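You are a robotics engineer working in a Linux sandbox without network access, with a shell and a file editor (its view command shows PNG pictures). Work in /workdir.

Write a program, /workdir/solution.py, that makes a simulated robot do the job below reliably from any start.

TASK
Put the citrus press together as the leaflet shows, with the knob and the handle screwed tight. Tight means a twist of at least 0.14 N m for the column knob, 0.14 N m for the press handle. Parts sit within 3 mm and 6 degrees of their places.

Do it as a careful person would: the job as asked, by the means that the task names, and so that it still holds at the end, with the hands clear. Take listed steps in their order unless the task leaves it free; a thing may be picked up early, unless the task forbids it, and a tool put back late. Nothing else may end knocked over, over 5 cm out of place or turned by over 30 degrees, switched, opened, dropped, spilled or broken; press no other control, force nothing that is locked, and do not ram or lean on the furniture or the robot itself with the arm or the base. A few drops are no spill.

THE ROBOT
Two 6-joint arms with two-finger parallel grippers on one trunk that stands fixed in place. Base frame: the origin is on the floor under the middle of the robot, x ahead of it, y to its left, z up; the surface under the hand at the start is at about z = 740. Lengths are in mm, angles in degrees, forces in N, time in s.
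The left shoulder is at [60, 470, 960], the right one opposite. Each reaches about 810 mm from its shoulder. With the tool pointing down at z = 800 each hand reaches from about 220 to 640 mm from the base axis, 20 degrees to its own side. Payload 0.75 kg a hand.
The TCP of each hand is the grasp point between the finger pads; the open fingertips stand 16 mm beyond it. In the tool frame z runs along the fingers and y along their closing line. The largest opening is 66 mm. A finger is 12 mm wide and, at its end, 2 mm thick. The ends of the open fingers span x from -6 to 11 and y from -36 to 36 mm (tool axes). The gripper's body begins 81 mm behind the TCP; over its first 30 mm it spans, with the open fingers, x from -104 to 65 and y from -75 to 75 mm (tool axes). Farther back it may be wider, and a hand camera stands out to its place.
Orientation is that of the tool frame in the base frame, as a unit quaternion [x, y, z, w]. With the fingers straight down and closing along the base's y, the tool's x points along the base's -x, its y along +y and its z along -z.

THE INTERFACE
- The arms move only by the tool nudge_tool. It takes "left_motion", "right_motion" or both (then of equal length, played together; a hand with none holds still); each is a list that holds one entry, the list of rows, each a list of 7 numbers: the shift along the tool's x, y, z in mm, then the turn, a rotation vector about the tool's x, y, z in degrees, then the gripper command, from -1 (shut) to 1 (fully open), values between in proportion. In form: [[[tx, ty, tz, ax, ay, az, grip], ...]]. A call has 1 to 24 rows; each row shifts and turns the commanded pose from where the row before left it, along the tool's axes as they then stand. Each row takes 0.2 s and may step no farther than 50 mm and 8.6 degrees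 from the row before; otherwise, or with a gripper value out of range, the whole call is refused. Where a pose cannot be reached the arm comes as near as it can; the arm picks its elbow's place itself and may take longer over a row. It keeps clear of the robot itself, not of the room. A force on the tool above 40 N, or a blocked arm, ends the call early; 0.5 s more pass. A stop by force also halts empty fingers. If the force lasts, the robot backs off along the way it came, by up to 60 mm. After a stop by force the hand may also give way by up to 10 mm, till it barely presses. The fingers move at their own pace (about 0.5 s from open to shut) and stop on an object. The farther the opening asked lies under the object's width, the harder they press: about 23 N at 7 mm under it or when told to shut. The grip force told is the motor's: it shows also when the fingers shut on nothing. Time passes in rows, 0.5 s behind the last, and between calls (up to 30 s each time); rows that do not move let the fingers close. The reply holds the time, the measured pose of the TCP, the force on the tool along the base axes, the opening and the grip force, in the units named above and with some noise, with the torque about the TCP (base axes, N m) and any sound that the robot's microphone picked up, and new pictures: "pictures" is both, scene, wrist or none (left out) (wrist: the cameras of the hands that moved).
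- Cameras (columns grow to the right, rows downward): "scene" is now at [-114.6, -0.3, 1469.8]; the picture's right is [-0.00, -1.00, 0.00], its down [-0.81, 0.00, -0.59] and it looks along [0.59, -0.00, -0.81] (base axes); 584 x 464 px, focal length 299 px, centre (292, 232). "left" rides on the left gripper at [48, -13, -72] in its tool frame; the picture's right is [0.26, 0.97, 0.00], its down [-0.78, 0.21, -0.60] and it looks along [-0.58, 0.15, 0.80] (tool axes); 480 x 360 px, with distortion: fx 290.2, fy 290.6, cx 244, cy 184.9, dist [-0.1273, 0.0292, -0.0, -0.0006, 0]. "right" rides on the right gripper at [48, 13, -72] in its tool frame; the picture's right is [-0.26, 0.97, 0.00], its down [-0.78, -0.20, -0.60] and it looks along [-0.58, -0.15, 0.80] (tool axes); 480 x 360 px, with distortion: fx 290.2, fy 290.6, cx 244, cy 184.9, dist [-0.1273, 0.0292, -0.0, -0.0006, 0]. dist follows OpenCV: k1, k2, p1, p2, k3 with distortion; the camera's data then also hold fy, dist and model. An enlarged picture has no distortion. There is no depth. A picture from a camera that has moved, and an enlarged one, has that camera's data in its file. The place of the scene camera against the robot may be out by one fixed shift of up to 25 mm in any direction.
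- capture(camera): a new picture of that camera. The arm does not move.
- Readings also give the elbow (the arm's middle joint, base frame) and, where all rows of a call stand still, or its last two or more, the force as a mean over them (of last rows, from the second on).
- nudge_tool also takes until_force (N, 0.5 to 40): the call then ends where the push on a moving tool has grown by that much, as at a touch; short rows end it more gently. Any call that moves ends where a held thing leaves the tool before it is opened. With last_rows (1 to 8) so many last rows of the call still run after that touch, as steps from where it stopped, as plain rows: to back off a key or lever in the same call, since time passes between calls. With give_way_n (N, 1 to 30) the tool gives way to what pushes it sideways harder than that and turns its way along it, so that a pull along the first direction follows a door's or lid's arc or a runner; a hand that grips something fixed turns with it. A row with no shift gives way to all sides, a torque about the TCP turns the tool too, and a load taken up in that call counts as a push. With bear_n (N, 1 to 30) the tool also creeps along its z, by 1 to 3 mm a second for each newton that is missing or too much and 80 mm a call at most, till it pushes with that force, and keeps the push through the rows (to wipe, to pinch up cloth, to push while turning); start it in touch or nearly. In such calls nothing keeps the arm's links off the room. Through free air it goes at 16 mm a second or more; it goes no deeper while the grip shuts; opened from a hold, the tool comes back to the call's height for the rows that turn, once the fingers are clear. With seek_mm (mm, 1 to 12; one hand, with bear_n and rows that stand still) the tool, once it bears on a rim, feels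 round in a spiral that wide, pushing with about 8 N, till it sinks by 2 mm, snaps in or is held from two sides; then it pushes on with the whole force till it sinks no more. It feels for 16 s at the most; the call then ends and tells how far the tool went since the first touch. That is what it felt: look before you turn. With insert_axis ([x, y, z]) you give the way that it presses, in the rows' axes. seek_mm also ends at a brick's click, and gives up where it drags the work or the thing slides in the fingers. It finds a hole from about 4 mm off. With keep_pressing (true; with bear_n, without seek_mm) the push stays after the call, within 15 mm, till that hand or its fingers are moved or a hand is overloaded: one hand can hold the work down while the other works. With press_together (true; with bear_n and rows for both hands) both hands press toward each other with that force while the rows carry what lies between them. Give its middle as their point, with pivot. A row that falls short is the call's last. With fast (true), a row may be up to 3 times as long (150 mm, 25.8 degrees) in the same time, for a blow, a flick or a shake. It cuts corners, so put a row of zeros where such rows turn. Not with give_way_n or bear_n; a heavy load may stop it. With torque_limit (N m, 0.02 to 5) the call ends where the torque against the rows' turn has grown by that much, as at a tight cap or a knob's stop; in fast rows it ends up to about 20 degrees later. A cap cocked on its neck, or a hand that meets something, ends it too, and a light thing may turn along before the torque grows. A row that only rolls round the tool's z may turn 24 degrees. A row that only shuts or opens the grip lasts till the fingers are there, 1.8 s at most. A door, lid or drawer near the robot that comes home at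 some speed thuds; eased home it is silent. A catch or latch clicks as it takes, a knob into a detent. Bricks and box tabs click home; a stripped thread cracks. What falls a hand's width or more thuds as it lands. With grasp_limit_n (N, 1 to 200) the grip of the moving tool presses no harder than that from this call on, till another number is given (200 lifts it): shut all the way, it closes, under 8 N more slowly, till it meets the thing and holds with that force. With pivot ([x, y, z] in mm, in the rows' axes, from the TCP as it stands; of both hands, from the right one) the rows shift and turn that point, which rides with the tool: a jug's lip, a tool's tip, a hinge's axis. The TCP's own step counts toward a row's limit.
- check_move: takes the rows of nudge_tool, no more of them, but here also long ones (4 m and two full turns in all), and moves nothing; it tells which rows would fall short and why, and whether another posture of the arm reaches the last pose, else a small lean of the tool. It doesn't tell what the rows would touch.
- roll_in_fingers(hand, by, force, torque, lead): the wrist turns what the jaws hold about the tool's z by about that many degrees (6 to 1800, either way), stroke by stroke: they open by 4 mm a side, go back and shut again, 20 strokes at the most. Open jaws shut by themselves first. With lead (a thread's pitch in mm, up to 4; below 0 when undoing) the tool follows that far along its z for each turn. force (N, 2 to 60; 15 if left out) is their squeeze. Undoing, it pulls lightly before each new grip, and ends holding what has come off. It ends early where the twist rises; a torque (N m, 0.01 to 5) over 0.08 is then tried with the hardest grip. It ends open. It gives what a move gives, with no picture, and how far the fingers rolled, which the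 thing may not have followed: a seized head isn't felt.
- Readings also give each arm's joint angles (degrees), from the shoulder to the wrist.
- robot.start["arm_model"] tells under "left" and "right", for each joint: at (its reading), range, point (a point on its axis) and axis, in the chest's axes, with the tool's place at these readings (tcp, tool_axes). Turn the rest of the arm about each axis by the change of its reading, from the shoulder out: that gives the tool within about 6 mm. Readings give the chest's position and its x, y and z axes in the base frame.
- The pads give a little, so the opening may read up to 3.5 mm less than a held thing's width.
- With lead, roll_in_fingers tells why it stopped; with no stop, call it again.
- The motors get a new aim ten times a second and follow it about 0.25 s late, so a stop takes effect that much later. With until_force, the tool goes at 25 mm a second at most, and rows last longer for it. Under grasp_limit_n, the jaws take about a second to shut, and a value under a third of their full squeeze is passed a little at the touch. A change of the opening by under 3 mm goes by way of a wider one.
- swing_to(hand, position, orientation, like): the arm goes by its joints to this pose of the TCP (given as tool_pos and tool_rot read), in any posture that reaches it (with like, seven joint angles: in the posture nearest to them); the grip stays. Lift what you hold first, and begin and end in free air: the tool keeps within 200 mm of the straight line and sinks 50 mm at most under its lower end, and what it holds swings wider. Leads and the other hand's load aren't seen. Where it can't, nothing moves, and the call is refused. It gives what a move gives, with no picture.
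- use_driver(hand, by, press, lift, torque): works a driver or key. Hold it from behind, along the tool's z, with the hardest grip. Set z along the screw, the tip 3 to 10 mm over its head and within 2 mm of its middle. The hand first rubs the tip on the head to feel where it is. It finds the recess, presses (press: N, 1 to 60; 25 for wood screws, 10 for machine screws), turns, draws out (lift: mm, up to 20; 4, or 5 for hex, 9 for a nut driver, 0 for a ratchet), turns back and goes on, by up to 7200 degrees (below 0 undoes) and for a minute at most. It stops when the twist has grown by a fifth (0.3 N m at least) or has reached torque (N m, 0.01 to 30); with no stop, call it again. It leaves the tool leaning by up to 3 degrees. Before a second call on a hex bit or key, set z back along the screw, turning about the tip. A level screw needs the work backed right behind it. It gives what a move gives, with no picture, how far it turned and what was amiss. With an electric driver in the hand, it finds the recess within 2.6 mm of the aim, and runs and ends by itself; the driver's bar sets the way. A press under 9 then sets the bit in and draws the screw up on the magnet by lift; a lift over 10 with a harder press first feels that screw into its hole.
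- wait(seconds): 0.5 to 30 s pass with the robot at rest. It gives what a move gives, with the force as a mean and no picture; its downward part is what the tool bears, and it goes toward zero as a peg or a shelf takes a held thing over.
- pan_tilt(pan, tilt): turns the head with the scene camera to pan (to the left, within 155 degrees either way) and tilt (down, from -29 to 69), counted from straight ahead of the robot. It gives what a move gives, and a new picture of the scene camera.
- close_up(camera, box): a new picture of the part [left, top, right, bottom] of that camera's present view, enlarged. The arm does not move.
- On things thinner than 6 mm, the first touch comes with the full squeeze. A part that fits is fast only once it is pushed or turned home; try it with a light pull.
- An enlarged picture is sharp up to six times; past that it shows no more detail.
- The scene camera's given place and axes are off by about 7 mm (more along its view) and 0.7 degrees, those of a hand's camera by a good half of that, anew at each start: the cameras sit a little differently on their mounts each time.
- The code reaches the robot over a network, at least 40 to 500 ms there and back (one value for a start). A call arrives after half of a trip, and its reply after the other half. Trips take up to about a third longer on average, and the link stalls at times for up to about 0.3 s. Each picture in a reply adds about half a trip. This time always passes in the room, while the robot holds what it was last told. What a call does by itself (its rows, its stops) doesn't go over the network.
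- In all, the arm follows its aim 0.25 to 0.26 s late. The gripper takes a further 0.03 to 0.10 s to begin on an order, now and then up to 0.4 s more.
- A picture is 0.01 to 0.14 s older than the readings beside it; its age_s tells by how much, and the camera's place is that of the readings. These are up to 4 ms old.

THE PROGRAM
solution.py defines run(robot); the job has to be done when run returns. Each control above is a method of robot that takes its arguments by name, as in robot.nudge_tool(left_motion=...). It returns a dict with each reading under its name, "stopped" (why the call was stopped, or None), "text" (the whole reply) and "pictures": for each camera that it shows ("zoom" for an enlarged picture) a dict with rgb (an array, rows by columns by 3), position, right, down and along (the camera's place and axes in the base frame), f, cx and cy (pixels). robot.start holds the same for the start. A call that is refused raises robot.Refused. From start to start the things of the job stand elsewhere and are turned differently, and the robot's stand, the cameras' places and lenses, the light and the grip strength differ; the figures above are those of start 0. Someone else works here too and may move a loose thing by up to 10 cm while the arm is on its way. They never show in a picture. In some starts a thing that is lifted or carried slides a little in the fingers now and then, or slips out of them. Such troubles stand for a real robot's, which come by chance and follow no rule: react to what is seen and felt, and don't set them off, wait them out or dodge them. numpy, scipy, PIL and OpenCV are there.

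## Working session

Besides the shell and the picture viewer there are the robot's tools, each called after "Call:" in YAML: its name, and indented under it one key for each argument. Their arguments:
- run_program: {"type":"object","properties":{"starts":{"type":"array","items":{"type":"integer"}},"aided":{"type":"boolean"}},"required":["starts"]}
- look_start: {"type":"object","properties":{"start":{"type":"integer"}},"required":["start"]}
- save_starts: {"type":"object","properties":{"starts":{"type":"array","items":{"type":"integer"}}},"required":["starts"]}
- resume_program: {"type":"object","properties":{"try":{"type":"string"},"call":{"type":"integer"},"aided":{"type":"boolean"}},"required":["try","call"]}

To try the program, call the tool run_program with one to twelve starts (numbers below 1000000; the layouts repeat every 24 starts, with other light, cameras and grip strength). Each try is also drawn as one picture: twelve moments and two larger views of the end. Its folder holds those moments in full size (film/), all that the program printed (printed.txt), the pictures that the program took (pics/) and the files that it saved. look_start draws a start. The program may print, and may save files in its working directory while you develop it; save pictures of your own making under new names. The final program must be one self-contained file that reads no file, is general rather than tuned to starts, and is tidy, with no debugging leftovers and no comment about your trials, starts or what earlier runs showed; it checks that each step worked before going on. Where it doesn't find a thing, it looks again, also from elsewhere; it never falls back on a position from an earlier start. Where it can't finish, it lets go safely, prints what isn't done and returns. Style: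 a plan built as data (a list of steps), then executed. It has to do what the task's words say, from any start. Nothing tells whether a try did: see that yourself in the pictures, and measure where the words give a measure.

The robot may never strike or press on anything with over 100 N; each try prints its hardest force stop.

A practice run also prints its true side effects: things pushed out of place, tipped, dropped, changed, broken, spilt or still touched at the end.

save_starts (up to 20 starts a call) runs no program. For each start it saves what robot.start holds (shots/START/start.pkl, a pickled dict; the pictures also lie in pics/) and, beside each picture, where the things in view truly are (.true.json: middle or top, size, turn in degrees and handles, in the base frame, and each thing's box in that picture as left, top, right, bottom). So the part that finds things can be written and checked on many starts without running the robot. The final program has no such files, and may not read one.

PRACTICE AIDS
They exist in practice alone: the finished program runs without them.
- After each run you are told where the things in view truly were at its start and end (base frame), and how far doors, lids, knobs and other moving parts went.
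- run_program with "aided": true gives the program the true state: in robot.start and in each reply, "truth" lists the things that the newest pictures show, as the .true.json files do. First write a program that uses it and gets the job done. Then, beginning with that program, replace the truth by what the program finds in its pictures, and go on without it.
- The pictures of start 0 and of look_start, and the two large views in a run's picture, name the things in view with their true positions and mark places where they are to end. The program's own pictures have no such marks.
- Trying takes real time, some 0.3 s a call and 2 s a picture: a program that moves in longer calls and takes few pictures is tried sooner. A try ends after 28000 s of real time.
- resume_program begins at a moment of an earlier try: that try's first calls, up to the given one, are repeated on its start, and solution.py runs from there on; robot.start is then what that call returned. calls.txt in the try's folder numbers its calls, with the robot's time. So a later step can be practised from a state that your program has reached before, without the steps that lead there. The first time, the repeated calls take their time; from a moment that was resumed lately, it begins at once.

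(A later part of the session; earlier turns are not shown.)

```bash
cd /workdir; cat src/30_shape.py src/35_parts.py src/40_fit.py
```

```text
# ---------------------------------------------------------------- shapes

def lathe(profile, x=0.0, sides=40):
    """A solid of revolution as a stack of rings; the profile lists (radius, height)."""
    a = np.linspace(0, 2 * np.pi, sides, endpoint=False)
    return np.array([np.c_[x + r * np.cos(a), r * np.sin(a), np.full(sides, z)] for r, z in profile])


def tube(inner, outer, z, x=0.0):
    seam = ((inner + outer) / 2, z[0])
    return lathe([seam, (outer, z[0]), (outer, z[1]), (inner, z[1]), (inner, z[0]), seam], x)


def loft(*sections):
    """A solid through rectangles (x0, x1, y0, y1, z), listed with rising z."""
    rings = [[(x0, y0, z), (x1, y0, z), (x1, y1, z), (x0, y1, z)] for x0, x1, y0, y1, z in sections]
    return capped(np.array(rings, float))


def box(x, y, z):
    return loft((*x, *y, z[0]), (*x, *y, z[1]))


def capped(rings):
    ends = np.broadcast_to(rings[[0, -1]].mean(1, keepdims=True), (2,) + rings.shape[1:])
    return np.concatenate([ends[:1], rings, ends[1:]])


def slab(corners, z):
    """A plate whose corners (x, y, radius) are rounded."""
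    corners = np.array(corners, float)
    side = np.diff(corners[:, :2], axis=0, append=corners[:1, :2])
    out = np.arctan2(-side[:, 0], side[:, 1])
    outline = []
    for (x, y, radius), a, b in zip(corners, np.roll(out, 1), out):
        half = (b - a) % (2 * np.pi) / 2
        centre = np.array([x, y]) - radius / np.cos(half) * np.array([np.cos(a + half), np.sin(a + half)])
        outline += [centre + radius * np.array([np.cos(t), np.sin(t)]) for t in np.linspace(a, a + 2 * half, 7)]
    return capped(np.array([[(x, y, height) for x, y in outline] for height in z]))


def coil(radius, wire, course):
    """A wound wire; course lists (turns, height) along it."""
    turns = np.arange(0, course[-1][0] + 1e-6, 1 / 16)
    a, b = 2 * np.pi * turns[:, None], np.linspace(0, 2 * np.pi, 12, endpoint=False)
    r = radius + wire * np.cos(b)
    z = np.interp(turns, *np.transpose(course))[:, None] - wire * np.sin(b)
    return capped(np.stack([r * np.cos(a), r * np.sin(a), z], -1))


class Mesh:
    """Faces and edges of a union of solids, each given as a stack of rings."""

    def __init__(self, solids, spacing=4.0):
        self.spacing = spacing
        faces, ends, normals, source = [], [], [], []
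        for index, rings in enumerate(solids):
            a, d = rings[:-1], rings[1:]
            b, c = np.roll(a, -1, 1), np.roll(d, -1, 1)
            normal = unit(np.cross(c - a, d - b))
            faces += [np.stack(corners, -2).reshape(-1, 3, 3) for corners in ((a, b, c), (a, c, d))]
            for pair, beside in (((a[1:], b[1:]), (normal[:-1], normal[1:])),
                                 ((a, d), (normal, np.roll(normal, 1, 1)))):
                ends.append(np.stack(pair, -2).reshape(-1, 2, 3))
                normals.append(np.stack(beside, -2).reshape(-1, 2, 3))
                source += [index] * len(ends[-1])
        faces = np.concatenate(faces)
        normal = np.cross(faces[:, 1] - faces[:, 0], faces[:, 2] - faces[:, 0])
        real = np.linalg.norm(normal, axis=1) > 1e-6
        self.faces, self.face_normals = faces[real], normal[real]
        ends, normals = np.concatenate(ends), np.concatenate(normals)
        real = normals.any(-1).all(-1)
        self.ends, self.normals, self.source = ends[real], normals[real], np.array(source)[real]
        self.sharp = (self.normals[:, 0] * self.normals[:, 1]).sum(1) < np.cos(np.radians(38))
        corners = self.faces.reshape(-1, 3)
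        self.middle = (corners.min(0) + corners.max(0)) / 2
        self.radius = np.linalg.norm(corners - self.middle, axis=1).max()
        self.hull = corners[ConvexHull(corners).vertices]

    @cached_property
    def skin(self):
        """Points spread over the surface and along its edges."""
        rng = np.random.default_rng(0)
        area = np.linalg.norm(self.face_normals, axis=1) / 2
        count = int(6 * area.sum() / self.spacing ** 2)
        spread = np.einsum("nk,nkj->nj", rng.dirichlet([0.7] * 3, count),
                           rng.choice(self.faces, count, p=area / area.sum()))
        points = np.concatenate([self.faces.reshape(-1, 3), spread])
        return points[np.unique(np.round(points / self.spacing), axis=0, return_index=True)[1]]

    def hides(self, eye, points, slack=1.0):
        """Which points lie behind the mesh, seen from the eye (all in the mesh's axes)."""
        rays = points - eye
        length = np.linalg.norm(rays, axis=1)
        hidden = np.zeros(len(points), bool)
        near = np.linalg.norm(np.cross(rays, self.middle - eye), axis=1) < self.radius * length
        front = ((eye - self.faces[:, 0]) * self.face_normals).sum(1) > 1e-3
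        if near.any() and front.any():
            basis = np.linalg.inv(np.swapaxes(self.faces[front] - eye, 1, 2)).astype(np.float32)
            a, b, c = (basis[:, k] @ rays[near].T.astype(np.float32) for k in range(3))
            behind = a + b + c > 1 + slack / length[near]
            hidden[near] = (behind & (np.minimum(np.minimum(a, b), c) > 0)).any(0)
        return hidden

    def contour(self, view, seen, count):
        """Points on the outline and the sharp edges, with their directions; seen is the pose in the camera's axes."""
        eye = inverse(seen)[:3, 3]
        facing = np.einsum("nkj,nj->nk", self.normals, eye - self.ends[:, 0]) > 0
        outline = facing[:, 0] != facing[:, 1]
        index = np.flatnonzero(outline | (self.sharp & facing.all(1)))
        ends = move(seen, self.ends[index])
        pixels = view.pixels(ends)
        length = np.linalg.norm(pixels[:, 1] - pixels[:, 0], axis=1) * (ends[..., 2] > 10).all(1)
        length *= (pixels.max(1) > 0).all(1) & (pixels.min(1) < view.size).all(1)
        run = np.concatenate([[0], np.cumsum(length)])
        marks = np.arange(1, run[-1], max(2.5, run[-1] / count))
        k = np.searchsorted(run, marks) - 1
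        index, part = index[k], ((marks - run[k]) / length[k])[:, None]
        along = self.ends[index, 1] - self.ends[index, 0]
        points = self.ends[index, 0] + part * along
        shown = ~self.hides(eye, points + 0.05 * self.normals[index].sum(1))
        return points[shown], unit(along[shown]), self.source[index[shown]], outline[index[shown]]

    def silhouette(self, view, pose):
        local = move(inverse(view.pose) @ pose, self.faces)
        front = ((move(inverse(pose), view.eye) - self.faces[:, 0]) * self.face_normals).sum(1) > 0
        mask = np.zeros(view.size[::-1], np.uint8)
        for face in np.round(view.pixels(local[front & (local[..., 2] > 10).all(1)]) * 8).astype(np.int32):
            cv2.fillConvexPoly(mask, face, 1, shift=3)
        return mask > 0


# ---------------------------------------------------------------- the press, the things round it and the arms

SPAN = 95.0         # from the column's axis to that of the cup, the ring and the dome
COLUMN_TOP, STUD = 256.0, 12.0


def rod(radius, z, x=0.0):
    return lathe([(0, z[0]), (radius, z[0]), (radius, z[1]), (0, z[1])], x)


def hub(radius, height):
    """A round sleeve and its square hole."""
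    return [rod(radius, (0, height)), box((-9.35, 9.35), (-9.35, 9.35), (-0.02, height + 0.02))]


def stud(z, x=0.0):
    return lathe([(0, z), (3.8, z), (3.8, z + STUD - 1.4), (2.6, z + STUD), (0, z + STUD)], x, 16)


SHAPES = {name: Mesh(solids) for name, solids in {
    "base": [slab([(-36.4, -49.4, 24), (156.4, -74.4, 39), (156.4, 74.4, 39), (-36.4, 49.4, 24)], (0.5, 15)),
             box((-8.8, 8.8), (-8.8, 8.8), (15, COLUMN_TOP)), stud(COLUMN_TOP),
             lathe([(30.5, 14.9), (33.2, 14.9), (32.6, 17.5), (29.55, 17.5), (27.8, 14.9), (30.5, 14.9)], SPAN)],
    "sleeve": hub(18, 90),
    "cup": [lathe([(0, 0), (26, 0), (29, 56), (28.4, 56), (25.4, 0.8), (0, 0.8)])],
    "bracket": [*hub(21, 28), tube(40, 48, (0, 10), SPAN), box((17, 50), (-10.8, 10.8), (0.02, 9.8))],
    "funnel": [lathe([(5, 0), (6, 0), (6, 9.6), (37, 23.8), (38.6, 35.8), (46, 35.8), (46, 52), (45.6, 52),
                      (45.6, 36.2), (38.1, 36.2), (36.5, 24), (5, 10), (5, 0)])],
    "strainer": [lathe([(0, 0), (41.7, 0), (41.7, 1), (24.2, 1), (23.2, 12), (19.3, 23), (12.8, 34), (5.4, 40.8),
                        (0, 43)])],
    "spring": [coil(16.1, 1.6, [(0, 1.7), (1, 3.5), (8.5, 70), (9.5, 73.4)])],
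    "head": [*hub(21, 44), box((17, 107.8), (-11, 11), (30.5, 43.6)), stud(43.6, 85),
             lathe([(0, 0), (40, 0), (37.5, 10), (31.7, 19), (22.4, 27), (12, 31.5), (0, 33)], SPAN)],
    "knob": [lathe([(0, 0), (12, 0), (12, 15.5), (16.5, 15.5), (16.5, 29), (0, 29)])],
    "handle": [lathe([(0, 0), (8.8, 0), (9.1, 12), (7.6, 20.5), (12.3, 40.5), (13.4, 85), (13, 90), (11.3, 93.6),
                      (7.5, 96.5), (0, 98)])],
    "drying ring": [tube(40.4, 49, (0, 40))],
    "peg board": [box((-64.5, 64.5), (-35, 35), (0, 11.5)), rod(3.4, (11.5, 22), -35), rod(3.4, (11.5, 22), 35)],
}.items()}


def finger(sign):
    """One finger of two struts; y counts from the face of its tip."""
    sections = [((-22, -18), (20, 24), (7, 27), -63), ((-27.3, -18), (21, 28.5), (6.5, 27), -57),
                ((-26, -16), (15, 27), (5.8, 26.5), -50), ((-20.5, -11.5), (9.5, 18.5), (4.5, 24), -38),
                ((-7.6, 2), (2, 12), (1.3, 8), -4.5), ((-1.5, 3.5), (3.5, 8.5), (-0.5, 1.5), 13.5)]
    struts = [loft(*[(*xs[k], *sorted(sign * np.array(y)), z) for *xs, y, z in sections]) for k in (0, 1)]
    return Mesh([*struts, box((-20, 20), sorted((7 * sign, 27 * sign)), (-79, -60))], 5)


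FINGERS = {sign: finger(sign) for sign in (1, -1)}
PALM = Mesh([box((-19, 19), (-75, 75), (-100, -79)), box((-32, 32), (-60, 60), (-104, -100)),
             box((-40, 13), (-19, 19), (-137, -88)), box((-66, -40), (-13, 13), (-137, -118)),
             loft((-102, -96, -24, 24, -96), (-111, -61, -24, 24, -114), (-115, -63, -24, 24, -122),
                  (-80, -70, -24, 24, -142)),
             box((19, 65), (-26, 26), (-97, -73)),
             lathe([(0, -235), (38, -215), (38, -137), (0, -137)], sides=12)], 12)
FOREARM = Mesh([move(about("y", 90), lathe([(0, -30), (40, -20), (40, 40), (24, 60), (24, 160), (38, 190),
                                            (38, 300), (0, 300)], sides=10))], 18)


def arm_pieces(frames, gap):
    """Meshes and poses of an arm's fingers, palm and forearm."""
    elbow, _, tool = frames
    return [*[(FINGERS[sign], tool @ shift(y=sign * gap / 2)) for sign in (1, -1)], (PALM, tool), (FOREARM, elbow)]


# ---------------------------------------------------------------- fitting shapes to pictures

class Edges:
    """A shape's contour points in one view, and the picture's edges found beside them."""

    def __init__(self, view, camera, mesh, pose, screens, reach, count):
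        self.seen = inverse(camera) @ pose
        points, along, source, outline = mesh.contour(view, self.seen, count)
        pixels = view.pixels(move(self.seen, points))
        shown = view.inside(pixels, 4)
        for screen, where in screens:
            back = inverse(where)
            shown[shown] = ~screen.hides(move(back, camera[:3, 3]), move(back @ pose, points[shown]))
        self.view, self.total = view, len(points)
        self.points, self.pixels = points[shown], pixels[shown]
        self.source, self.outline = source[shown], outline[shown]
        self.along = unit(view.pixels(move(self.seen, self.points + 0.1 * along[shown])) - self.pixels)
        self.across = self.along[:, ::-1] * [1, -1]
        self.steps = np.arange(-reach - 1.5, reach + 1.6, 0.5)
        self.strength = np.zeros((len(self.points), len(self.steps)))
        self.found = self.strength + self.steps
        if len(self.points):
            self.search()

    def search(self):
        line = self.pixels[:, None] + self.steps[:, None] * self.across[:, None]
        slope = [sum(self.view.sample(image, line + d * self.along[:, None]) for d in (-1, 0, 1)) / 3
                 for image in self.view.slopes]
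        cross, beside = (np.linalg.norm(np.einsum("knsc,nk->nsc", slope, v), axis=-1)
                         for v in (self.across, self.along))
        before, after = np.roll(cross, 1, 1), np.roll(cross, -1, 1)
        peak = (cross > before) & (cross >= after) & (cross > 2 * beside) & self.view.inside(line)
        peak[:, [0, -1]] = False
        faint = 0.07 * self.view.sample(self.view.light, line).mean(-1) + 0.002
        self.strength = peak * cross ** 2 / (cross ** 2 + faint ** 2)
        self.found += peak * 0.25 * (after - before) / np.maximum(2 * cross - before - after, 1e-9)

    def offsets(self, local):
        """How far the points, given in the camera's axes, have come from where they were sampled."""
        return ((self.view.pixels(local) - self.pixels) * self.across).sum(-1)

    def pull(self, offsets, width):
        """Each point's distance to the edges near it, and the trust that this deserves."""
        gap = self.found - offsets[:, None]
        vote = self.strength ** 2 * np.exp(-0.5 * (gap / width) ** 2)
        total = vote.sum(1)
        return (vote * gap).sum(1) / (total + 1e-9), total / (total + 0.15)

    def support(self, width=1.0):
        """For each point, how clearly the picture has an edge right there."""
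        return (self.strength * np.exp(-0.5 * (self.found / width) ** 2)).max(1)


@dataclass(eq=False)
class Thing:
    """A shape and its pose: in the base frame, or in the tool frame of the arm that holds it."""

    name: str
    pose: np.ndarray
    holder: str = None

    @property
    def mesh(self):
        return SHAPES[self.name]

    def frame(self, view):
        return np.eye(4) if self.holder is None else view.frames[self.holder][2]

    def where(self, view):
        return self.frame(view) @ self.pose


def screens(view, things):
    """Meshes and poses of all that may hide something in this view."""
    found = [(thing.mesh, thing.where(view)) for thing in things]
    for side, frames in view.frames.items():
        found += arm_pieces(frames, view.hands[side][1])[:2 if side == view.side else 4]
    return found


def doubt(pose, aside, up, lean, turn):
    """How far a pose may be off, sideways and upward in the room, as a matrix that gives twists."""
    return np.kron(np.eye(2), pose[:3, :3].T) @ np.diag([aside, aside, up, lean, lean, turn])


def fit(doubts, views, others=(), reaches=(8, 4, 2), count=400):
    """Move things, each as far as its doubt allows, till their contours lie on the pictures' edges.

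    Each camera may give a little too, so that what one picture shows side by side is measured
    more finely than the calibration would allow. Returns each thing's edges in each view.
    """
    things = list(doubts)
    cameras = [view.pose for view in views]
    give = [np.diag([1.0] * 3 + [0.15] * 3 if view.side else [1.0] * 3 + [0.03] * 3) for view in views]
    prior = 4 * np.linalg.inv(block_diag(*[d @ d.T for d in [*doubts.values(), *give]]))
    anchors = inverse(np.array([thing.pose for thing in things] + cameras))
    probes = np.array([from_twist(d) for d in 0.01 * np.eye(6)])

    def find_edges(reach):
        return {(i, j): Edges(view, cameras[j], thing.mesh, thing.where(view),
                              screens(view, {*things, *others} - {thing}), reach, count)
                for i, thing in enumerate(things) for j, view in enumerate(views)}

    for reach in reaches:
        found = {key: edges for key, edges in find_edges(reach).items() if len(edges.points)}
        for width in np.geomspace(0.7 * reach, max(0.6, 0.2 * reach), 5):
            known = prior.copy()
            drive = -prior @ to_twist(anchors @ [*[thing.pose for thing in things], *cameras]).ravel()
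            for (i, j), edges in found.items():
                seen = inverse(cameras[j]) @ things[i].where(views[j])
                offsets = edges.offsets(move(np.concatenate([[seen], seen @ probes, inverse(probes) @ seen]), edges.points))
                gap, trust = edges.pull(offsets[0], width)
                slope = (offsets[1:] - offsets[0]) / 0.01
                weighted = slope * trust / (0.7 + 0.5 * width) ** 2
                index = np.r_[6 * i + np.arange(6), 6 * (len(things) + j) + np.arange(6)]
                known[np.ix_(index, index)] += weighted @ slope.T
                drive[index] += weighted @ gap
            steps = [from_twist(step) for step in np.linalg.solve(known, drive).reshape(-1, 6)]
            for thing, step in zip(things, steps):
                thing.pose = thing.pose @ step
            cameras = [camera @ step for camera, step in zip(cameras, steps[len(things):])]
    found = find_edges(reaches[-1])
    return {thing: [found[i, j] for j in range(len(views))] for i, thing in enumerate(things)}
```

```bash
cd /workdir; cat src/50_rig.py src/55_plan.py
```

```text
# ---------------------------------------------------------------- the robot

OPEN = 66.0
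PARK = np.array([-25.0, -28, 110, 0, 97, -5])       # out of the scene camera's view of the table


class Arm:
    """One arm, led joint by joint so that the sag and the friction of its soft joints cancel."""

    SAG = np.array([0, 0.16, 0.085, 0.8, 0.36, 2.0])        # degrees for each N m of weight
    PLAY = np.array([0.15, 0.61, 0.34, 0.10, 0.12, 0.12])   # degrees that friction holds back
    PLAY_GAIN = np.array([0, 0.075, 0, 0, 0, 0])            # more of that for each N m

    def __init__(self, rig, side):
        self.rig, self.side, self.told_chain = rig, side, rig.calibration.told_chains[side]
        self.read(rig.robot.start)
        self.aim = self.reading.copy()
        self.opening = OPEN
        self.learnt = np.zeros((2, 6))      # further lag when a joint turns forward, and back

    def read(self, reply):
        """Take the joint readings, sharpened by the reading of the tool's pose."""
        told = shift(*reply[f"{self.side}_tool_pos"])
        told[:3, :3] = Rotation.from_quat(reply[f"{self.side}_tool_rot"]).as_matrix()
        q = np.array(reply[f"{self.side}_joint angles"])[JOINTS]
        J = self.told_chain.jacobian(q)
        self.reading = q + np.linalg.solve(J.T @ J + np.eye(6), J.T @ to_twist(inverse(self.told_chain.tool(q)) @ told))
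        self.gap = reply[f"{self.side}_finger_gap"]

    @property
    def chain(self):
        return self.rig.calibration.chains[self.side]

    @property
    def offsets(self):
        return self.rig.calibration.offsets[self.side]

    @property
    def joints(self):
        return self.reading + self.offsets

    @property
    def pose(self):
        return self.chain.tool(self.joints)

    def lag(self, q, way):
        """By how much the joints stay off their aim; way is 1, -1 or, at rest, 0 for each."""
        elbow, wrist, tool = self.chain.frames(q + np.eye(7, 6) * 0.01)
        energy = 9.81e-3 * (0.81 * elbow[:, 2, 3] + 0.58 * wrist[:, 2, 3] + 0.85 * move(tool, [-19, 0, -91])[:, 2])
        weight = (energy[:6] - energy[6]) / np.radians(0.01)
        learnt = ((1 + way) * self.learnt[0] + (1 - way) * self.learnt[1]) / 2
        return learnt - self.SAG * weight - way * (self.PLAY + self.PLAY_GAIN * np.abs(weight))

    def aim_for(self, q, way):
        return q - self.offsets - self.lag(q, way)

    def swing(self, q):
        """Go through free air, joint by joint."""
        aim = self.aim_for(q, np.clip(q - self.joints, -1, 1))
        goal = self.told_chain.tool(aim)
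        self.send("swing_to", aim, hand=self.side, position=goal[:3, 3].tolist(), like=np.insert(aim, 2, 0).tolist(),
                  orientation=Rotation.from_matrix(goal[:3, :3]).as_quat().tolist())

    def send(self, control, aim, **arguments):
        reply = self.rig.call(control, **arguments)
        self.aim = aim
        if reply["stopped"] or "out of reach" in reply["text"]:
            self.aim = self.aim_for(self.joints, np.zeros(6))
            raise Trouble(f"the {self.side} arm stopped: {reply['stopped'] or 'out of reach'}")

    def play(self, aims, **options):
        """Send one row for each aim, or more where the step is long."""
        steps = [self.aim]
        for aim in aims:
            poses = self.told_chain.tool(np.linspace(steps[-1], aim, 9))
            longest = 8 * np.linalg.norm(to_twist(inverse(poses[:-1]) @ poses[1:]).reshape(-1, 2, 3), axis=-1).max(0)
            count = int(max(*longest / [40, 7.5], np.abs(aim - steps[-1]).max() / 10)) + 1
            steps += list(np.linspace(steps[-1], aim, count + 1)[1:])
        poses = self.told_chain.tool(steps)
        rows = [[*row, 2 * self.opening / OPEN - 1] for row in to_twist(inverse(poses[:-1]) @ poses[1:]).tolist()]
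        for batch in np.array_split(np.arange(len(rows)), (len(rows) + 23) // 24):
            self.send("nudge_tool", steps[batch[-1] + 1], **options,
                      **{f"{self.side}_motion": [[rows[k] for k in batch]]})

    def follow(self, path, learn=True):
        """Go along a path of joint angles, one for each row, and come to rest without strain."""
        start = self.joints
        ways = [np.zeros(6)]
        for step in np.diff([start, *path], axis=0):
            ways.append(np.clip(ways[-1] + step / 0.06, -1, 1))
        self.play([self.aim_for(start, 0.8 * ways[1]), *map(self.aim_for, path, ways[1:]),
                   *[self.aim_for(path[-1], ways[-1])] * 2, self.aim_for(path[-1], ways[0])])
        if learn:
            miss = np.clip(self.joints - path[-1], -0.5, 0.5)
            self.learnt += 0.25 * miss * [ways[-1] > 0.9, ways[-1] < -0.9]

    def travel(self, postures):
        """Go through free air from posture to posture; rows cannot lead through a straight wrist, so there it swings."""
        path = [self.joints]
        for q in postures:
            path += list(np.linspace(path[-1], q, int(np.abs(q - path[-1]).max() / 3) + 2)[1:])
        runs = [list(run) for bent, run in itertools.groupby(path, lambda q: abs(q[4]) > 12) if bent]
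        for run in runs:
            if run[0] is not path[0]:
                self.swing(run[0])
            if len(run) > 3:
                self.play([self.aim_for(q, np.zeros(6)) for q in run[len(run) % 2 + 1::2]])
        self.swing(path[-1])

    def line(self, goal, stride=10.0):
        """Joint angles along the straight way to a tool pose, about stride mm apart."""
        twist = to_twist(inverse(self.pose) @ goal)
        count = int(max(np.linalg.norm(twist[:3]) / stride, np.linalg.norm(twist[3:]) / 5)) + 1
        path = [self.joints]
        for part in np.linspace(0, 1, count + 1)[1:]:
            path.append(self.chain.solve(self.pose @ from_twist(part * twist), path[-1]))
        if not np.isfinite(path).all():
            raise Trouble(f"the {self.side} arm cannot reach")
        return path[1:]

    def reach(self, goal, stride=10.0, within=0.6):
        """Go straight to a tool pose in free air and settle there."""
        for _ in range(4):
            self.follow(self.line(goal, stride))
            miss = to_twist(inverse(goal) @ self.pose)
            if np.linalg.norm(miss[:3]) < within and np.linalg.norm(miss[3:]) < within:
                break

    def relax(self):
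        """Aim at where the arm stands, so that it presses on nothing."""
        self.play([self.aim_for(self.joints, np.zeros(6))])

    def fingers(self, opening, force=200):
        self.opening = float(np.clip(opening, 0, OPEN))
        self.play([self.aim], grasp_limit_n=force)


class Rig:
    """The two arms and the three cameras."""

    def __init__(self, robot):
        self.robot, self.settled = robot, False
        self.calibration = Calibration(robot.start)
        self.arms = {side: Arm(self, side) for side in SIDES}
        self.lenses = {camera: View(picture) for camera, picture in robot.start["pictures"].items()}

    def call(self, control, **arguments):
        try:
            reply = getattr(self.robot, control)(**arguments)
        except self.robot.Refused as refusal:
            raise Trouble(f"{control} was refused: {refusal}") from None
        if "left_tool_pos" in reply:
            self.settled = control == "wait"
            for arm in self.arms.values():
                arm.read(reply)
        return reply

    def placed(self, view, camera):
        """The view with the arms' state noted and its camera's true pose."""
        view.side = camera if camera in SIDES else None
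        view.hands = {side: (arm.reading, arm.gap) for side, arm in self.arms.items()}
        return self.calibration.place(view)

    def look(self, camera, point=None, span=None):
        """A new picture: the whole view, or one about span mm high round a point."""
        if not self.settled:
            self.call("wait", seconds=0.5)
        if point is None:
            picture = self.call("capture", camera=camera)["pictures"][camera]
        else:
            lens = self.placed(self.lenses[camera], camera)
            half = span * lens.focal[1] / np.linalg.norm(point - lens.eye) / lens.size[1] / 2
            half = np.clip(half, 1 / 12, 1 / 2) * lens.size
            middle = np.clip(lens.project(point), half, lens.size - half)
            picture = self.call("close_up", camera=camera, box=[*middle - half, *middle + half])["pictures"]["zoom"]
        return self.placed(View(picture), camera)

    def aim_head(self):
        self.lenses["scene"] = View(self.call("pan_tilt", pan=0, tilt=49)["pictures"]["scene"])

    def survey(self):
        return [self.look("scene", np.array([465, y, TABLE]), 480) for y in (440, 55, -330)]


# ---------------------------------------------------------------- grips

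BACK = 45.0     # how far from a part the open hand starts and ends


@dataclass
class Pinch:
    """A place on a part for the fingers, and the headings from which they may come."""

    place: tuple
    width: float
    headings: tuple = (0,)
    cost: float = 0.0
    spare: float = 10.0     # room on each side when they are open


@dataclass
class Grip:
    """The tool's pose in a part's axes, and how far the fingers open to let go."""

    pose: np.ndarray
    width: float
    opening: float
    cost: float


ROUND = 24      # a round part is tried in so many turns
ALL_WAYS, BOTH_WAYS = tuple(range(0, 360, 15)), (0, 180)


@dataclass
class Part:
    """What the program knows about handling a part."""

    name: str
    turns: int              # in how many turns about its axis it is the same
    pinches: list
    rests: tuple = (0,)     # tilts in which it may be put down on the table

    @cached_property
    def alike(self):
        return about("z", np.arange(self.turns) * 360 / self.turns)

    @cached_property
    def grips(self):
        """All grips at which the hand touches the part with its pads alone."""
        tree, found = cKDTree(SHAPES[self.name].skin), []
        for pinch in self.pinches:
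            opening = min(pinch.width + 2 * pinch.spare, OPEN)
            body = np.concatenate([PALM.skin, *[p[p[:, 2] < -25] for p in finger_points(pinch.width)]])
            tips = np.concatenate(finger_points(pinch.width + 7))
            for way, tilt, roll, (depth, cost) in itertools.product(
                    pinch.headings, range(0, 150, 6), BOTH_WAYS, ((2, 0), (9, 0.5))):
                pose = (shift(*pinch.place) @ about("z", way) @ about("y", 180 - tilt) @ about("z", roll)
                        @ shift(-3, 0, -depth))
                if all(np.isinf(tree.query(move(pose, points), distance_upper_bound=room)[0]).all()
                       for points, room in ((tips, 2.2), (body, 3))):
                    found.append(Grip(pose, pinch.width, opening, pinch.cost + cost))
        return found


def finger_points(gap):
    return [FINGERS[sign].skin + [0, sign * gap / 2, 0] for sign in (1, -1)]


PARTS = {part.name: part for part in (
    Part("sleeve", 4, [Pinch((0, 0, z), 36, ALL_WAYS[:6], cost) for z, cost in ((50, 0), (72, 0.2))]),
    Part("cup", ROUND, [Pinch((0, 0, 44), 56.7, cost=0.3), Pinch((0, 28.3, 47), 1, BOTH_WAYS, 0.6)]),
    Part("bracket", 1, [Pinch((0, 0, 18), 42, ALL_WAYS, 0.3), Pinch((34, 0, 7), 21.6, BOTH_WAYS)]),
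    Part("funnel", ROUND, [Pinch((0, 45.8, 46), 1, BOTH_WAYS)], (37,)),
    Part("strainer", ROUND, [Pinch((0, 0, 11), 46.5, spare=5.5)]),
    Part("spring", ROUND, [Pinch((0, 0, z), 35.4, cost=cost) for z, cost in ((42, 0), (58, 0.2))]),
    Part("head", 1, [Pinch((0, 0, 28), 42, ALL_WAYS, 1.0), Pinch((46, 0, 37), 22, BOTH_WAYS)]),
    Part("knob", ROUND, [Pinch((0, 0, 22), 33)], (0, 72)),
    Part("handle", ROUND, [Pinch((0, 0, z), 26, cost=cost) for z, cost in ((55, 0), (78, 0.1))]),
)}


# ---------------------------------------------------------------- planning

def ramp(value, least, enough):
    """A cost that is nil from enough on, rises to 1 at least and is infinite below that."""
    return np.where(value >= least, np.clip((enough - value) / (enough - least), 0, 1) ** 2, np.inf)


def strain(chain, q):
    """Cost of postures that are near a joint's end, a straight wrist or a straight elbow."""
    margin = np.minimum(q - chain.limits[:, 0], chain.limits[:, 1] - q).min(-1)
    bend = np.abs(q[..., 4])
    return (ramp(margin, 4, 20) + ramp(bend, 10, 32) + ramp(q[..., 2], 28, 70) + ramp(-bend, -112, -90)
            + 0.15 * ramp(-np.abs(q[..., 3]), -180, 0))


def postures_along(chain, poses):
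    """Postures for a row of tool poses (first axis), for both turns of the wrist, and the cost of each."""
    q = chain.postures(poses)
    jump = np.abs(np.diff(q, axis=0)).max((0, -1), initial=0)
    return q, strain(chain, q).max(0) + ramp(-jump, -70, -30)


class Space:
    """All that one arm must keep clear of: the table, the robot's stand and the given meshes."""

    def __init__(self, arm, pieces):
        self.chain = arm.chain
        self.tree = cKDTree(np.concatenate([move(pose, mesh.skin) for mesh, pose in pieces]))

    def clearance(self, points, most):
        stand = np.maximum(points[:, 0] - 180, points[:, 2] - 1020).min()
        return min(self.tree.query(points, distance_upper_bound=most)[0].min(), points[:, 2].min() - TABLE, most, stand)

    def room(self, q, gap, load=None, most=25):
        """Least distance of the fingers, and that of the rest of the arm and its load."""
        elbow, wrist, tool = self.chain.frames(q)
        palm = move(tool, PALM.skin)
        local = move(inverse(wrist), palm)
        folded = np.linalg.norm(local[local[:, 0] < -45, 1:], axis=1).min(initial=100) - 25
        body = [palm, move(elbow, FOREARM.skin[FOREARM.skin[:, 0] > 60])]
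        if load:
            body.append(move(tool @ load.pose, load.mesh.skin[::3]))
        return (self.clearance(move(tool, np.concatenate(finger_points(gap))), most),
                min(self.clearance(np.concatenate(body), most), folded))

    def crowding(self, path, gap):
        """Cost of coming near to things in these postures."""
        worst = 0
        for q in path:
            fingers, body = self.room(q, gap)
            worst = max(worst, ramp(fingers, 2.3, 9) + 1.5 * ramp(body, 5, 20))
            if np.isinf(worst):
                break
        return worst

    def route(self, start, goal, gap, load=None):
        """Postures to swing through, so that all keeps well clear on the way."""
        wanted = [min(*self.room(q, gap, load, 30)) for q in (start, goal)]

        def free(a, b):
            count = int(np.abs((b - a) * [11, 11, 8, 4, 4, 2.5]).sum() / 25) + 2
            for part in sorted(np.linspace(0, 1, count + 1)[1:], key=lambda p: abs(p - 0.5)):
                q = a + part * (b - a)
                need = min(24, *[0.75 * room + 0.6 * np.abs(q - end).max() for room, end in zip(wanted, (start, goal))])
                if min(self.room(q, gap, load, need)) < need:
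                    return False
            return True

        rng = np.random.default_rng(0)
        trees = [[start]], [[goal]]     # each holds the ways that lead out from its end
        if free(start, goal):
            return [goal]
        for attempt in range(400):
            own, other = trees[attempt % 2], trees[1 - attempt % 2]
            way = own[rng.integers(len(own))]
            q = way[-1] + rng.normal([0, -14, 0, 0, 0, 0], [10, 12, 12, 12, 12, 15])
            if np.isfinite(strain(self.chain, q)) and free(way[-1], q):
                own.append([*way, q])
                back = min(other, key=lambda way: np.abs(way[-1] - q).max())
                if free(q, back[-1]):
                    way = (own[-1] + back[::-1])[::1 if own is trees[0] else -1]
                    for k in range(len(way) - 2, 0, -1):
                        if free(way[k - 1], way[k + 1]):
                            del way[k]
                    return way[1:]
        raise Trouble("there is no free way for the arm")


@dataclass
class Stance:
    """A pose of a part, and how far it goes straight up from there before it is free."""

    pose: np.ndarray
    rise: float = 55.0
    cost: float = 0.0

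    def tools(self, grips, count=2):
        """Tool poses from the open hand's start, over the grip itself, to the part lifted clear."""
        at = self.pose @ grips
        return np.array([*[at @ shift(z=-d) for d in np.linspace(BACK, 0, count, endpoint=False)],
                         *[shift(z=h) @ at for h in np.linspace(0, self.rise, count + 1)]])


@dataclass
class Hold:
    """An arm's hold on a part in a stance."""

    stance: Stance
    side: str
    grip: Grip
    turn: np.ndarray        # which of the part's like turns
    postures: np.ndarray    # from the open hand's start to the part lifted clear


def cheapest_carries(cost, most):
    """Stance, arm and grip of each hold on the cheapest way from stance 0 to stance 1."""
    to_go, onward = [np.where(np.arange(len(cost)) == 1, 0, np.inf)], []
    for _ in range(most):
        onward.append((cost + to_go[-1][:, None, None]).min(0))
        to_go.append(np.minimum(to_go[0], (cost + onward[-1]).min((1, 2))))
    holds, stance = [], 0
    while stance != 1 and np.isfinite(to_go.pop()[stance]):
        arm, grip = np.unravel_index((cost[stance] + onward.pop()).argmin(), cost.shape[1:])
        holds.append((stance, arm, grip))
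        stance = (cost[:, arm, grip] + to_go[-1]).argmin()
        holds.append((stance, arm, grip))
    return holds


def plan_carries(part, stances, spaces):
    """The holds, two for each carry, that bring a part from the first stance to the second, and their cost.

    It may be put down in the further stances, for another grip or the other hand. A hold is
    checked for room only once it is part of the cheapest way.
    """
    grips = part.alike @ np.array([grip.pose for grip in part.grips])[:, None]
    outline = np.concatenate([PALM.hull, FINGERS[1].hull + [0, 18, 0], FINGERS[-1].hull - [0, 18, 0]])
    cost = np.full((len(stances), len(SIDES), *grips.shape[:2], 2), np.inf)
    for s, stance in enumerate(stances):
        height = (stance.pose @ grips)[..., 2, :]
        above = (height[..., :3] @ outline.T).min(-1) + height[..., 3] > TABLE + 2
        for a, side in enumerate(SIDES):
            cost[s, a, above] = postures_along(spaces[side].chain, stance.tools(grips[above]))[1] + stance.cost / 2
    cost = cost.reshape(*cost.shape[:3], -1) + np.array([grip.cost / 2 for grip in part.grips])[:, None]
    best, checked, found, least = cost.min(-1), {}, None, np.inf
    for tries in range(6000):
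        keys = [(*key, cost[key].argmin()) for key in cheapest_carries(best, 3 if len(stances) > 2 else 1)]
        if not keys or least <= sum(cost[key] for key in keys) + 0.003 * tries:
            break
        for key in keys[::-1]:
            s, a, k, m = key
            if key not in checked:
                space, grip = spaces[SIDES[a]], part.grips[k]
                path = space.chain.postures(stances[s].tools(grips[k, m // 2], 4))[:, m % 2]
                checked[key] = Hold(stances[s], SIDES[a], grip, part.alike[m // 2], path)
                cost[key] += space.crowding([path[4], *path], grip.opening) if np.isfinite(path).all() else np.inf
                best[s, a, k] = cost[s, a, k].min()
                if np.isinf(cost[key]):
                    break
        else:
            if sum(cost[key] for key in keys) < least:
                found, least = [checked[key] for key in keys], sum(cost[key] for key in keys)
    return found, least
```

```bash
cd /workdir; cat src/70_work.py src/75_job.py dev/devtools.py; cat dev/exp9.py; cat dev/plan0.py
```

```text
# ---------------------------------------------------------------- handling

def other(side):
    return SIDES[1 - SIDES.index(side)]


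class Bench:
    """The robot at its table, and what it knows of the things there."""

    def __init__(self, rig):
        self.rig, self.arms = rig, rig.arms
        self.things = {}

    def where(self, thing):
        return thing.pose if thing.holder is None else self.arms[thing.holder].pose @ thing.pose

    def load(self, side):
        return next((thing for thing in self.things.values() if thing.holder == side), None)

    def pieces(self, side, without=None, partner=None):
        """Meshes and poses of what stands in one arm's way; partner is a posture of the other arm."""
        arm = self.arms[other(side)]
        return [*[(thing.mesh, self.where(thing)) for thing in self.things.values()
                  if thing is not without and thing.holder != side],
                *arm_pieces(arm.chain.frames(arm.joints if partner is None else partner), arm.gap)]

    def travel(self, side, goal):
        """Swing an arm to a posture, round all that is in the way."""
        arm = self.arms[side]
        if np.abs(goal - arm.joints).max() < 3:
            return
        arm.travel(Space(arm, self.pieces(side)).route(arm.joints, goal, arm.gap, self.load(side)))

    def viewpoint(self, side, point, elevation, sweep=(), besides=()):
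        """A posture in which a hand's camera sees the point, from another side than the given eyes."""
        arm = self.arms[side]
        way, rise, distance, roll, offset = (a.ravel() for a in np.meshgrid(
            np.arange(0, 360, 10), elevation + np.array([-12, 0, 12]), (190, 240, 300), (0, 90, 180, 270), (8, 20)))
        frame = shift(*point) @ about("z", way) @ about("y", 90 + rise) @ shift(z=-distance) @ about("z", roll - 90)
        tools = frame @ about("x", -offset) @ inverse(self.rig.calibration.mounts[side])
        q, cost = postures_along(arm.chain, tools[None])
        cost = cost + 0.001 * np.abs(q[0] - arm.joints).sum(-1)
        cost += (((rise - elevation) / 20) ** 2 + (distance / 400) ** 2)[:, None]
        for eye in besides:
            cost += 1.5 * np.cos(np.radians(way) - np.arctan2(*(point - eye)[1::-1]))[:, None] ** 2
        near = Space(arm, [*self.pieces(side), *sweep])
        for k, turn in zip(*np.unravel_index(np.nan_to_num(cost, nan=np.inf).argsort(None), cost.shape)):
            if not np.isfinite(cost[k, turn]):
                break
            sight = np.linspace(frame[k, :3, 3], point - 45 * frame[k, :3, 2], 16)
            if near.clearance(sight, 20) > 16 and min(near.room(q[0, k, turn], OPEN, most=30)) >= 30:
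                return q[0, k, turn]
        return None

    def measure(self, doubts, views, reaches=(8, 4, 2)):
        return fit(doubts, views, list(self.things.values()), reaches)

    def park(self, side):
        self.travel(side, PARK)

    def pick(self, thing, hold):
        """Grip a thing and lift it clear."""
        arm = self.arms[hold.side]
        self.park(other(hold.side))
        self.travel(hold.side, hold.postures[0])
        arm.fingers(hold.grip.opening)
        middle = move(thing.pose, thing.mesh.middle)
        views = [self.rig.look(hold.side), self.rig.look("scene", middle, 2.4 * thing.mesh.radius + 30)]
        before = thing.pose
        show(self.measure({thing: doubt(thing.pose, 5, 1, 0.5, 4)}, views, (12, 6, 3, 2)), "pick")
        print("pick moved", to_twist(inverse(before) @ thing.pose))
        grip = thing.pose @ hold.turn @ hold.grip.pose
        arm.reach(grip @ shift(z=-BACK / 2), within=1.5)
        arm.reach(grip, within=1.5)
        arm.fingers(0)
        print("gap", arm.gap, hold.grip.width)
        thing.pose, thing.holder = inverse(arm.pose) @ thing.pose @ hold.turn, hold.side
        goal = shift(z=hold.stance.rise) @ arm.pose
        arm.follow(arm.line(goal), learn=False)
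        print("lifted", arm.gap, arm.pose[:3, 3] - goal[:3, 3])

    def guide(self, thing, goal, stride=10.0, learn=True):
        """Move a held thing straight to a pose; returns how far it stays off, in that pose's axes."""
        arm = self.arms[thing.holder]
        arm.follow(arm.line(goal @ inverse(thing.pose), stride), learn)
        return to_twist(inverse(goal) @ self.where(thing))

    def release(self, thing, opening):
        arm = self.arms[thing.holder]
        arm.relax()
        thing.pose, thing.holder = self.where(thing), None
        arm.fingers(opening)
        arm.follow(arm.line(arm.pose @ shift(z=-BACK)))

    def hover(self, step, thing, hold):
        arm, support, watcher = self.arms[hold.side], self.things[step.on], other(hold.side)
        self.travel(hold.side, hold.postures[-1])
        focus = move(support.pose, np.add(step.at, [0, 0, step.mouth + 15]))
        sweep = [piece for q in hold.postures for piece in arm_pieces(arm.chain.frames(q), OPEN)]
        eye = self.rig.placed(self.rig.lenses["scene"], "scene").eye
        q = self.viewpoint(watcher, focus, 20, sweep, [eye])
        print("watcher", q)
        self.travel(watcher, q)
        for height, reaches in ((step.rise - 4, (16, 8, 4, 2)), (step.mouth + 5, (4, 2))):
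            self.guide(thing, support.pose @ shift(*step.at) @ shift(z=height) @ hold.turn)
            self.sight(step, thing, reaches)

    def sight(self, step, thing, reaches):
        support = self.things[step.on]
        middle = move(self.where(thing), thing.mesh.middle)
        span = 1.7 * thing.mesh.radius + 60
        views = [self.rig.look(camera, middle - [0, 0, 15], span) for camera in ("scene", other(thing.holder))]
        views.append(self.rig.look(thing.holder))
        p, pb = thing.pose, support.pose
        show(self.measure({thing: doubt(self.where(thing), 3, 3, 3, 5), support: doubt(support.pose, 2, 1, 0.3, 0.3)},
                          views, reaches), thing.name)
        print("in hand", to_twist(inverse(p) @ thing.pose), "support", to_twist(inverse(pb) @ support.pose))

    def lower(self, step, thing, hold):
        support = self.things[step.on]
        home = support.pose @ shift(*step.at) @ hold.turn
        depth = max(step.mouth - 9, -2)
        for attempt in range(6):
            print("aim", self.guide(thing, shift(z=step.mouth + 5) @ home))
            off = self.guide(thing, shift(z=depth) @ home, 4, False)
            print("entry", off)
            if off[2] < 4.5:
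                break
        if depth > -2:
            print("down", self.guide(thing, shift(z=-3) @ home, 8, False))
# ---------------------------------------------------------------- the job

@dataclass
class Step:
    """A part, the thing it goes on, and its place in that thing's axes."""

    part: str
    on: str
    at: tuple
    mouth: float        # how far above its place the part begins to be guided
    rise: float         # how far above its place it is free
    twist: float = 0.0  # for a screwed part


PLAN = [
    Step("sleeve", "base", (0, 0, 16), 240, 264),
    Step("cup", "base", (SPAN, 0, 16), 3, 40),
    Step("bracket", "base", (0, 0, 106), 150, 174),
    Step("funnel", "bracket", (SPAN, 0, -25.8), 14, 48),
    Step("strainer", "funnel", (0, 0, 36.2), 16, 36),
    Step("spring", "base", (0, 0, 134), 122, 146),
    Step("head", "base", (0, 0, 209), 47, 71),
    Step("handle", "head", (85, 0, 43.6), 12, 30, 0.14),
    Step("knob", "base", (0, 0, COLUMN_TOP), 12, 30, 0.14),
]


# ======== dev tools
import pickle, time, traceback
np.set_printoptions(precision=2,suppress=True,linewidth=170)
LOG=[]; NOTES=[]
class Rec:
    def __init__(s,robot):
        s._r=robot; s.start=robot.start; s.Refused=robot.Refused; LOG.append(('start',{},robot.start))
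    def __getattr__(s,name):
        def f(**k):
            r=getattr(s._r,name)(**k); LOG.append((name,k,r))
            if r.get('stopped') or 'sound' in r: print(len(LOG)-1,name,r.get('stopped'),r.get('sound'))
            return r
        return f
def now(): return [r['t'] for _,_,r in LOG if 't' in r][-1]
def truth():
    t={}
    for _,_,r in LOG:
        for x in r.get('truth',[]): t[x['name']]=x
    return t
def tool(p,yaw,tilt=0,roll=0): return shift(*p)@about('z',yaw)@about('y',180-tilt)@about('z',roll)
def posture(arm,T):
    qs=[q for q in arm.chain.postures(T) if np.isfinite(q).all() and (q>arm.chain.limits[:,0]+3).all() and (q<arm.chain.limits[:,1]-3).all()]
    return min(qs,key=lambda q:abs(q[3])+.2*abs(q[5]))
CALQ=np.array([[30,11,106,-14,46,-122],[40,24,89,-28,80,-111],[6,19,110,55,69,-83],[26,12,104,1,54,56],[55,0,132,-55,62,40],[-5,-24,138,58,48,60]],float)
def setup(robot,errors=None):
    rig=Rig(Rec(robot))
    if errors is None:
        for a in rig.arms.values(): a.swing(PARK)
        rig.aim_head(); scene=rig.survey(); looks=[]
        for h,a in rig.arms.items():
            for q in CALQ: a.swing(q); looks.append(rig.look(h))
            a.swing(PARK)
        print(rig.calibration.adjust(scene,looks),rig.calibration.errors.round(3).tolist())
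    else:
        rig.calibration.assume(np.array(errors))
        for a in rig.arms.values(): a.swing(PARK)
        rig.aim_head()
    return rig
def guarded(f):
    def run(robot):
        try: f(robot)
        except Exception: print(traceback.format_exc()[-900:])
        pickle.dump(LOG,open('log.pkl','wb')); pickle.dump(NOTES,open('notes.pkl','wb'))
    return run
NAMES={'press base':'base','juice cup':'cup','spacer sleeve':'sleeve','ring bracket':'bracket','juice funnel':'funnel','strainer cone':'strainer','coil spring':'spring','press head':'head','column knob':'knob','press handle':'handle','drying ring':'drying ring','peg board':'peg board'}
def from_truth(tr):
    out={}
    for k,t in tr.items():
        if k not in NAMES: continue
        n=NAMES[k]; yaw=t['yaw']-(90 if n in('base','bracket','head','peg board') else 0)+(90 if n=='peg board' else 0)
        out[n]=Thing(n,shift(*t['centre'])@about('z',yaw)@about('y',t.get('tilt',0))@shift(*-SHAPES[n].middle))
    return out
def draw(edges,size=460,gamma=.7,focus=None,pad=1.2):
    """edges: list of Edges in one view"""
    v=edges[0].view; P=np.concatenate([e.pixels for e in edges]) if focus is None else focus
    if len(P)<2: P=np.array([[0,0],v.size])
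    c=(P.min(0)+P.max(0))/2; r=max((P.max(0)-P.min(0)).max()/2*pad,20); k=size/2/r; M=np.array([[k,0,size/2-k*c[0]],[0,k,size/2-k*c[1]]])
    im=cv2.warpAffine((255*(v.rgb[...,::-1]/255.)**gamma).astype(np.uint8),M,(size,size),flags=cv2.INTER_CUBIC)
    for e in edges:
        for p,ss in zip(e.pixels,e.support()): cv2.circle(im,tuple(np.round((M[:,:2]@p+M[:,2])*8).astype(int).tolist()),8,(0,255,255) if ss>.4 else (255,0,255),-1,cv2.LINE_AA,3)
    return im
def sheet(ims,cols,name):
    ims=list(ims)+[np.zeros_like(ims[0])]*(-len(ims)%cols); cv2.imwrite(name,np.vstack([np.hstack(ims[i:i+cols]) for i in range(0,len(ims),cols)]))
def save_state(bench,name):
    rig=bench.rig; r=rig.robot; rig.robot=None; n=len(LOG)-1+getattr(bench,'calls0',0); c0=getattr(bench,'calls0',0); bench.calls0=n
    pickle.dump(bench,open(f'state_{name}.pkl','wb')) if False else pickle.dump(dict(errors=rig.calibration.errors,start={k:v for k,v in START[0].items() if k!='truth'},n=n,
        things={k:(t.name,t.pose,t.holder) for k,t in bench.things.items()},arms={s:(a.aim,a.opening,a.learnt) for s,a in rig.arms.items()},lens=[r['pictures']['scene'] for m,_,r in LOG if m=='pan_tilt'][-1] if any(m=='pan_tilt' for m,_,_ in LOG) else START[1]),open(f'state_{name}.pkl','wb'))
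    rig.robot=r; bench.calls0=c0; print('state',name,'call',n,'t',now())
START=[]
def begin(robot,state=None,errors=None,cls=None):
    cls=cls or Bench
    if state is None:
        START.append(robot.start); return cls(setup(robot,errors))
    d=pickle.load(open(state,'rb')); START.extend([d['start'],d['lens']]); rec=Rec(robot); first=rec.start; rec.start=d['start']; LOG[0]=('start',{},{**d['start'],**{k:v for k,v in first.items() if k!='pictures'}})
    rig=Rig(rec); rig.calibration.assume(d['errors']); rig.lenses['scene']=View(d['lens'])
    for s,a in rig.arms.items(): a.aim,a.opening,a.learnt=d['arms'][s]
    rig.call('wait',seconds=.5)
    b=cls(rig); b.things={k:Thing(*v) for k,v in d['things'].items()}; b.calls0=d['n']; return b
SHEETS=[]
def show(res,label='',size=380):
    for j in range(len(next(iter(res.values())))):
        im=draw([e[j] for e in res.values()],size); cv2.putText(im,label,(4,16),0,.5,(0,255,0),1); SHEETS.append(im)
    for k in range(0,len(SHEETS),12): sheet(SHEETS[k:k+12],4,f'sheet{k//12}.png')
HOME={'sleeve':(0,16),'cup':(95,16),'bracket':(0,106),'funnel':(95,80),'strainer':(95,116),'spring':(0,134),'head':(0,209),'handle':(85,252.6),'knob':(0,256)}
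def refit(b,name,span=None,reaches=(14,7,3,2),extra=()):
    t=b.things[name]; v=b.rig.look('scene',move(t.pose,t.mesh.middle),span or max(2.4*t.mesh.radius,100))
    r=b.measure({t:doubt(t.pose,8,.5,.3,5)},[v,*extra],reaches); show(r,name); return r
def err(b,thing,goal): return to_twist(inverse(goal)@b.where(thing))
def goto(b,thing,goal,stride=10,learn=True):
    arm=b.arms[thing.holder]; arm.follow(arm.line(goal@inverse(thing.pose),stride),learn); return err(b,thing,goal)
def do_step(b,step,stop=False):
    th=b.things[step.part]; sup=b.things[step.on]
    spaces={s:Space(b.arms[s],[(t.mesh,t.pose) for t in b.things.values() if t is not th]) for s in SIDES}
    holds,c=plan_carries(PARTS[step.part],[Stance(th.pose),Stance(sup.pose@shift(*step.at),step.rise)],spaces); h,h2=holds
    print('==',step.part,h.side,round(c,2),'tilt',round(angle_between(h.grip.pose[:3,2],np.array([0,0,-1.]))),'w',h.grip.width,h2.postures[4])
    b.pick(th,h); b.hover(step,th,h2)
    if stop: return h2
    b.lower(step,th,h2); b.release(th,h.grip.opening)
    mid=move(th.pose,th.mesh.middle); vs=[b.rig.look(c,mid,1.7*th.mesh.radius+60) for c in ('scene',other(h.side))]
    show(b.measure({th:doubt(th.pose,3,3,3,5),sup:doubt(sup.pose,2,1,.3,.3)},vs,(12,6,3,2)),'check'); print('check',to_twist(inverse(sup.pose@shift(*step.at)@h2.turn)@th.pose))
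    save_state(b,step.part)
@guarded
def run(robot):
    b=begin(robot,'/workdir/runs/014_start0/state_spring.pkl')
    do_step(b,PLAN[6])
    h=do_step(b,PLAN[7],True); pickle.dump((h.turn,h.grip.opening),open('hold.pkl','wb')); save_state(b,'handle_hover')
from load import *
import json
def layout(n):
    st=pickle.load(open(f'/workdir/shots/{n}/start.pkl','rb')); tr={}
    for f in glob.glob(f'/workdir/shots/{n}/pics/*.true.json'):
        d=json.load(open(f))
        for t in (d if isinstance(d,list) else d['things']): tr[t['name']]=t
    return st,tr

def spots(part,things):
    out=[]; tree=cKDTree(np.concatenate([move(t.pose,t.mesh.skin)[:,:2] for t in things.values() if t.name!=part.name])); m=SHAPES[part.name]
    P=np.array([(x,y) for x in range(345,620,15) for y in range(-330,340,15)],float); r=np.linalg.norm((m.hull-m.middle)[:,:2],axis=1).max()
    d=tree.query(P)[0]-r; ok=(d>15)&(P[:,0]-r*.6>300); P,d=P[ok],d[ok]
    for y in (-250,-120,0,120,250):
        k=(np.linalg.norm(P-[380,y],axis=1)-2*np.minimum(d,50)).argmin()
        for tilt in part.rests:
            for yaw in ([0] if part.turns==ROUND and tilt==0 else range(0,360//(1 if tilt else part.turns),30)):
                T=about('z',yaw)@about('y',tilt)@shift(*-m.middle); out.append(Stance(shift(*P[k],TABLE-move(T,m.hull)[:,2].min())@T,cost=2))
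    return out
if __name__=='__main__':
  for p in PARTS.values():
    t=time.time(); print(p.name,len(p.grips),round(time.time()-t,1),end='; ')
  print()
  for n in map(int,sys.argv[1:]):
    st,tr=layout(n); rig=Rig(Fake(st)); th=from_truth(tr); B=th['base'].pose; line=f'{n} col {B[0,3]:.0f},{B[1,3]:.0f} '
    for name,(x,z) in HOME.items():
        if name not in th: line+=f'| {name} unseen '; th[name]=Thing(name,B@shift(x,0,z)); continue
        part=PARTS[name]; t=time.time()
        spaces={s:Space(rig.arms[s],[(t.mesh,t.pose) for t in th.values() if t.name!=name]) for s in SIDES}
        rise={'sleeve':265,'bracket':175,'spring':147,'head':72,'funnel':50}.get(name,30)
        ss=[Stance(th[name].pose),Stance(B@shift(x,0,z),rise)]
        h,c=plan_carries(part,ss,spaces)
        if c>3: h,c=plan_carries(part,ss+spots(part,th),spaces)
        def d(h): T=h.grip.pose; return f'{h.side[0].upper()}{angle_between(T[:3,2],np.array([0,0,-1.])):.0f}w{h.grip.width:.0f}'
        line+=f'| {name[:3]} {"NONE" if h is None else ",".join(d(x) for x in h[::2])} {c:.1f} {time.time()-t:.0f}s '
        th[name].pose=B@shift(x,0,z)
    print(line,flush=True)
```

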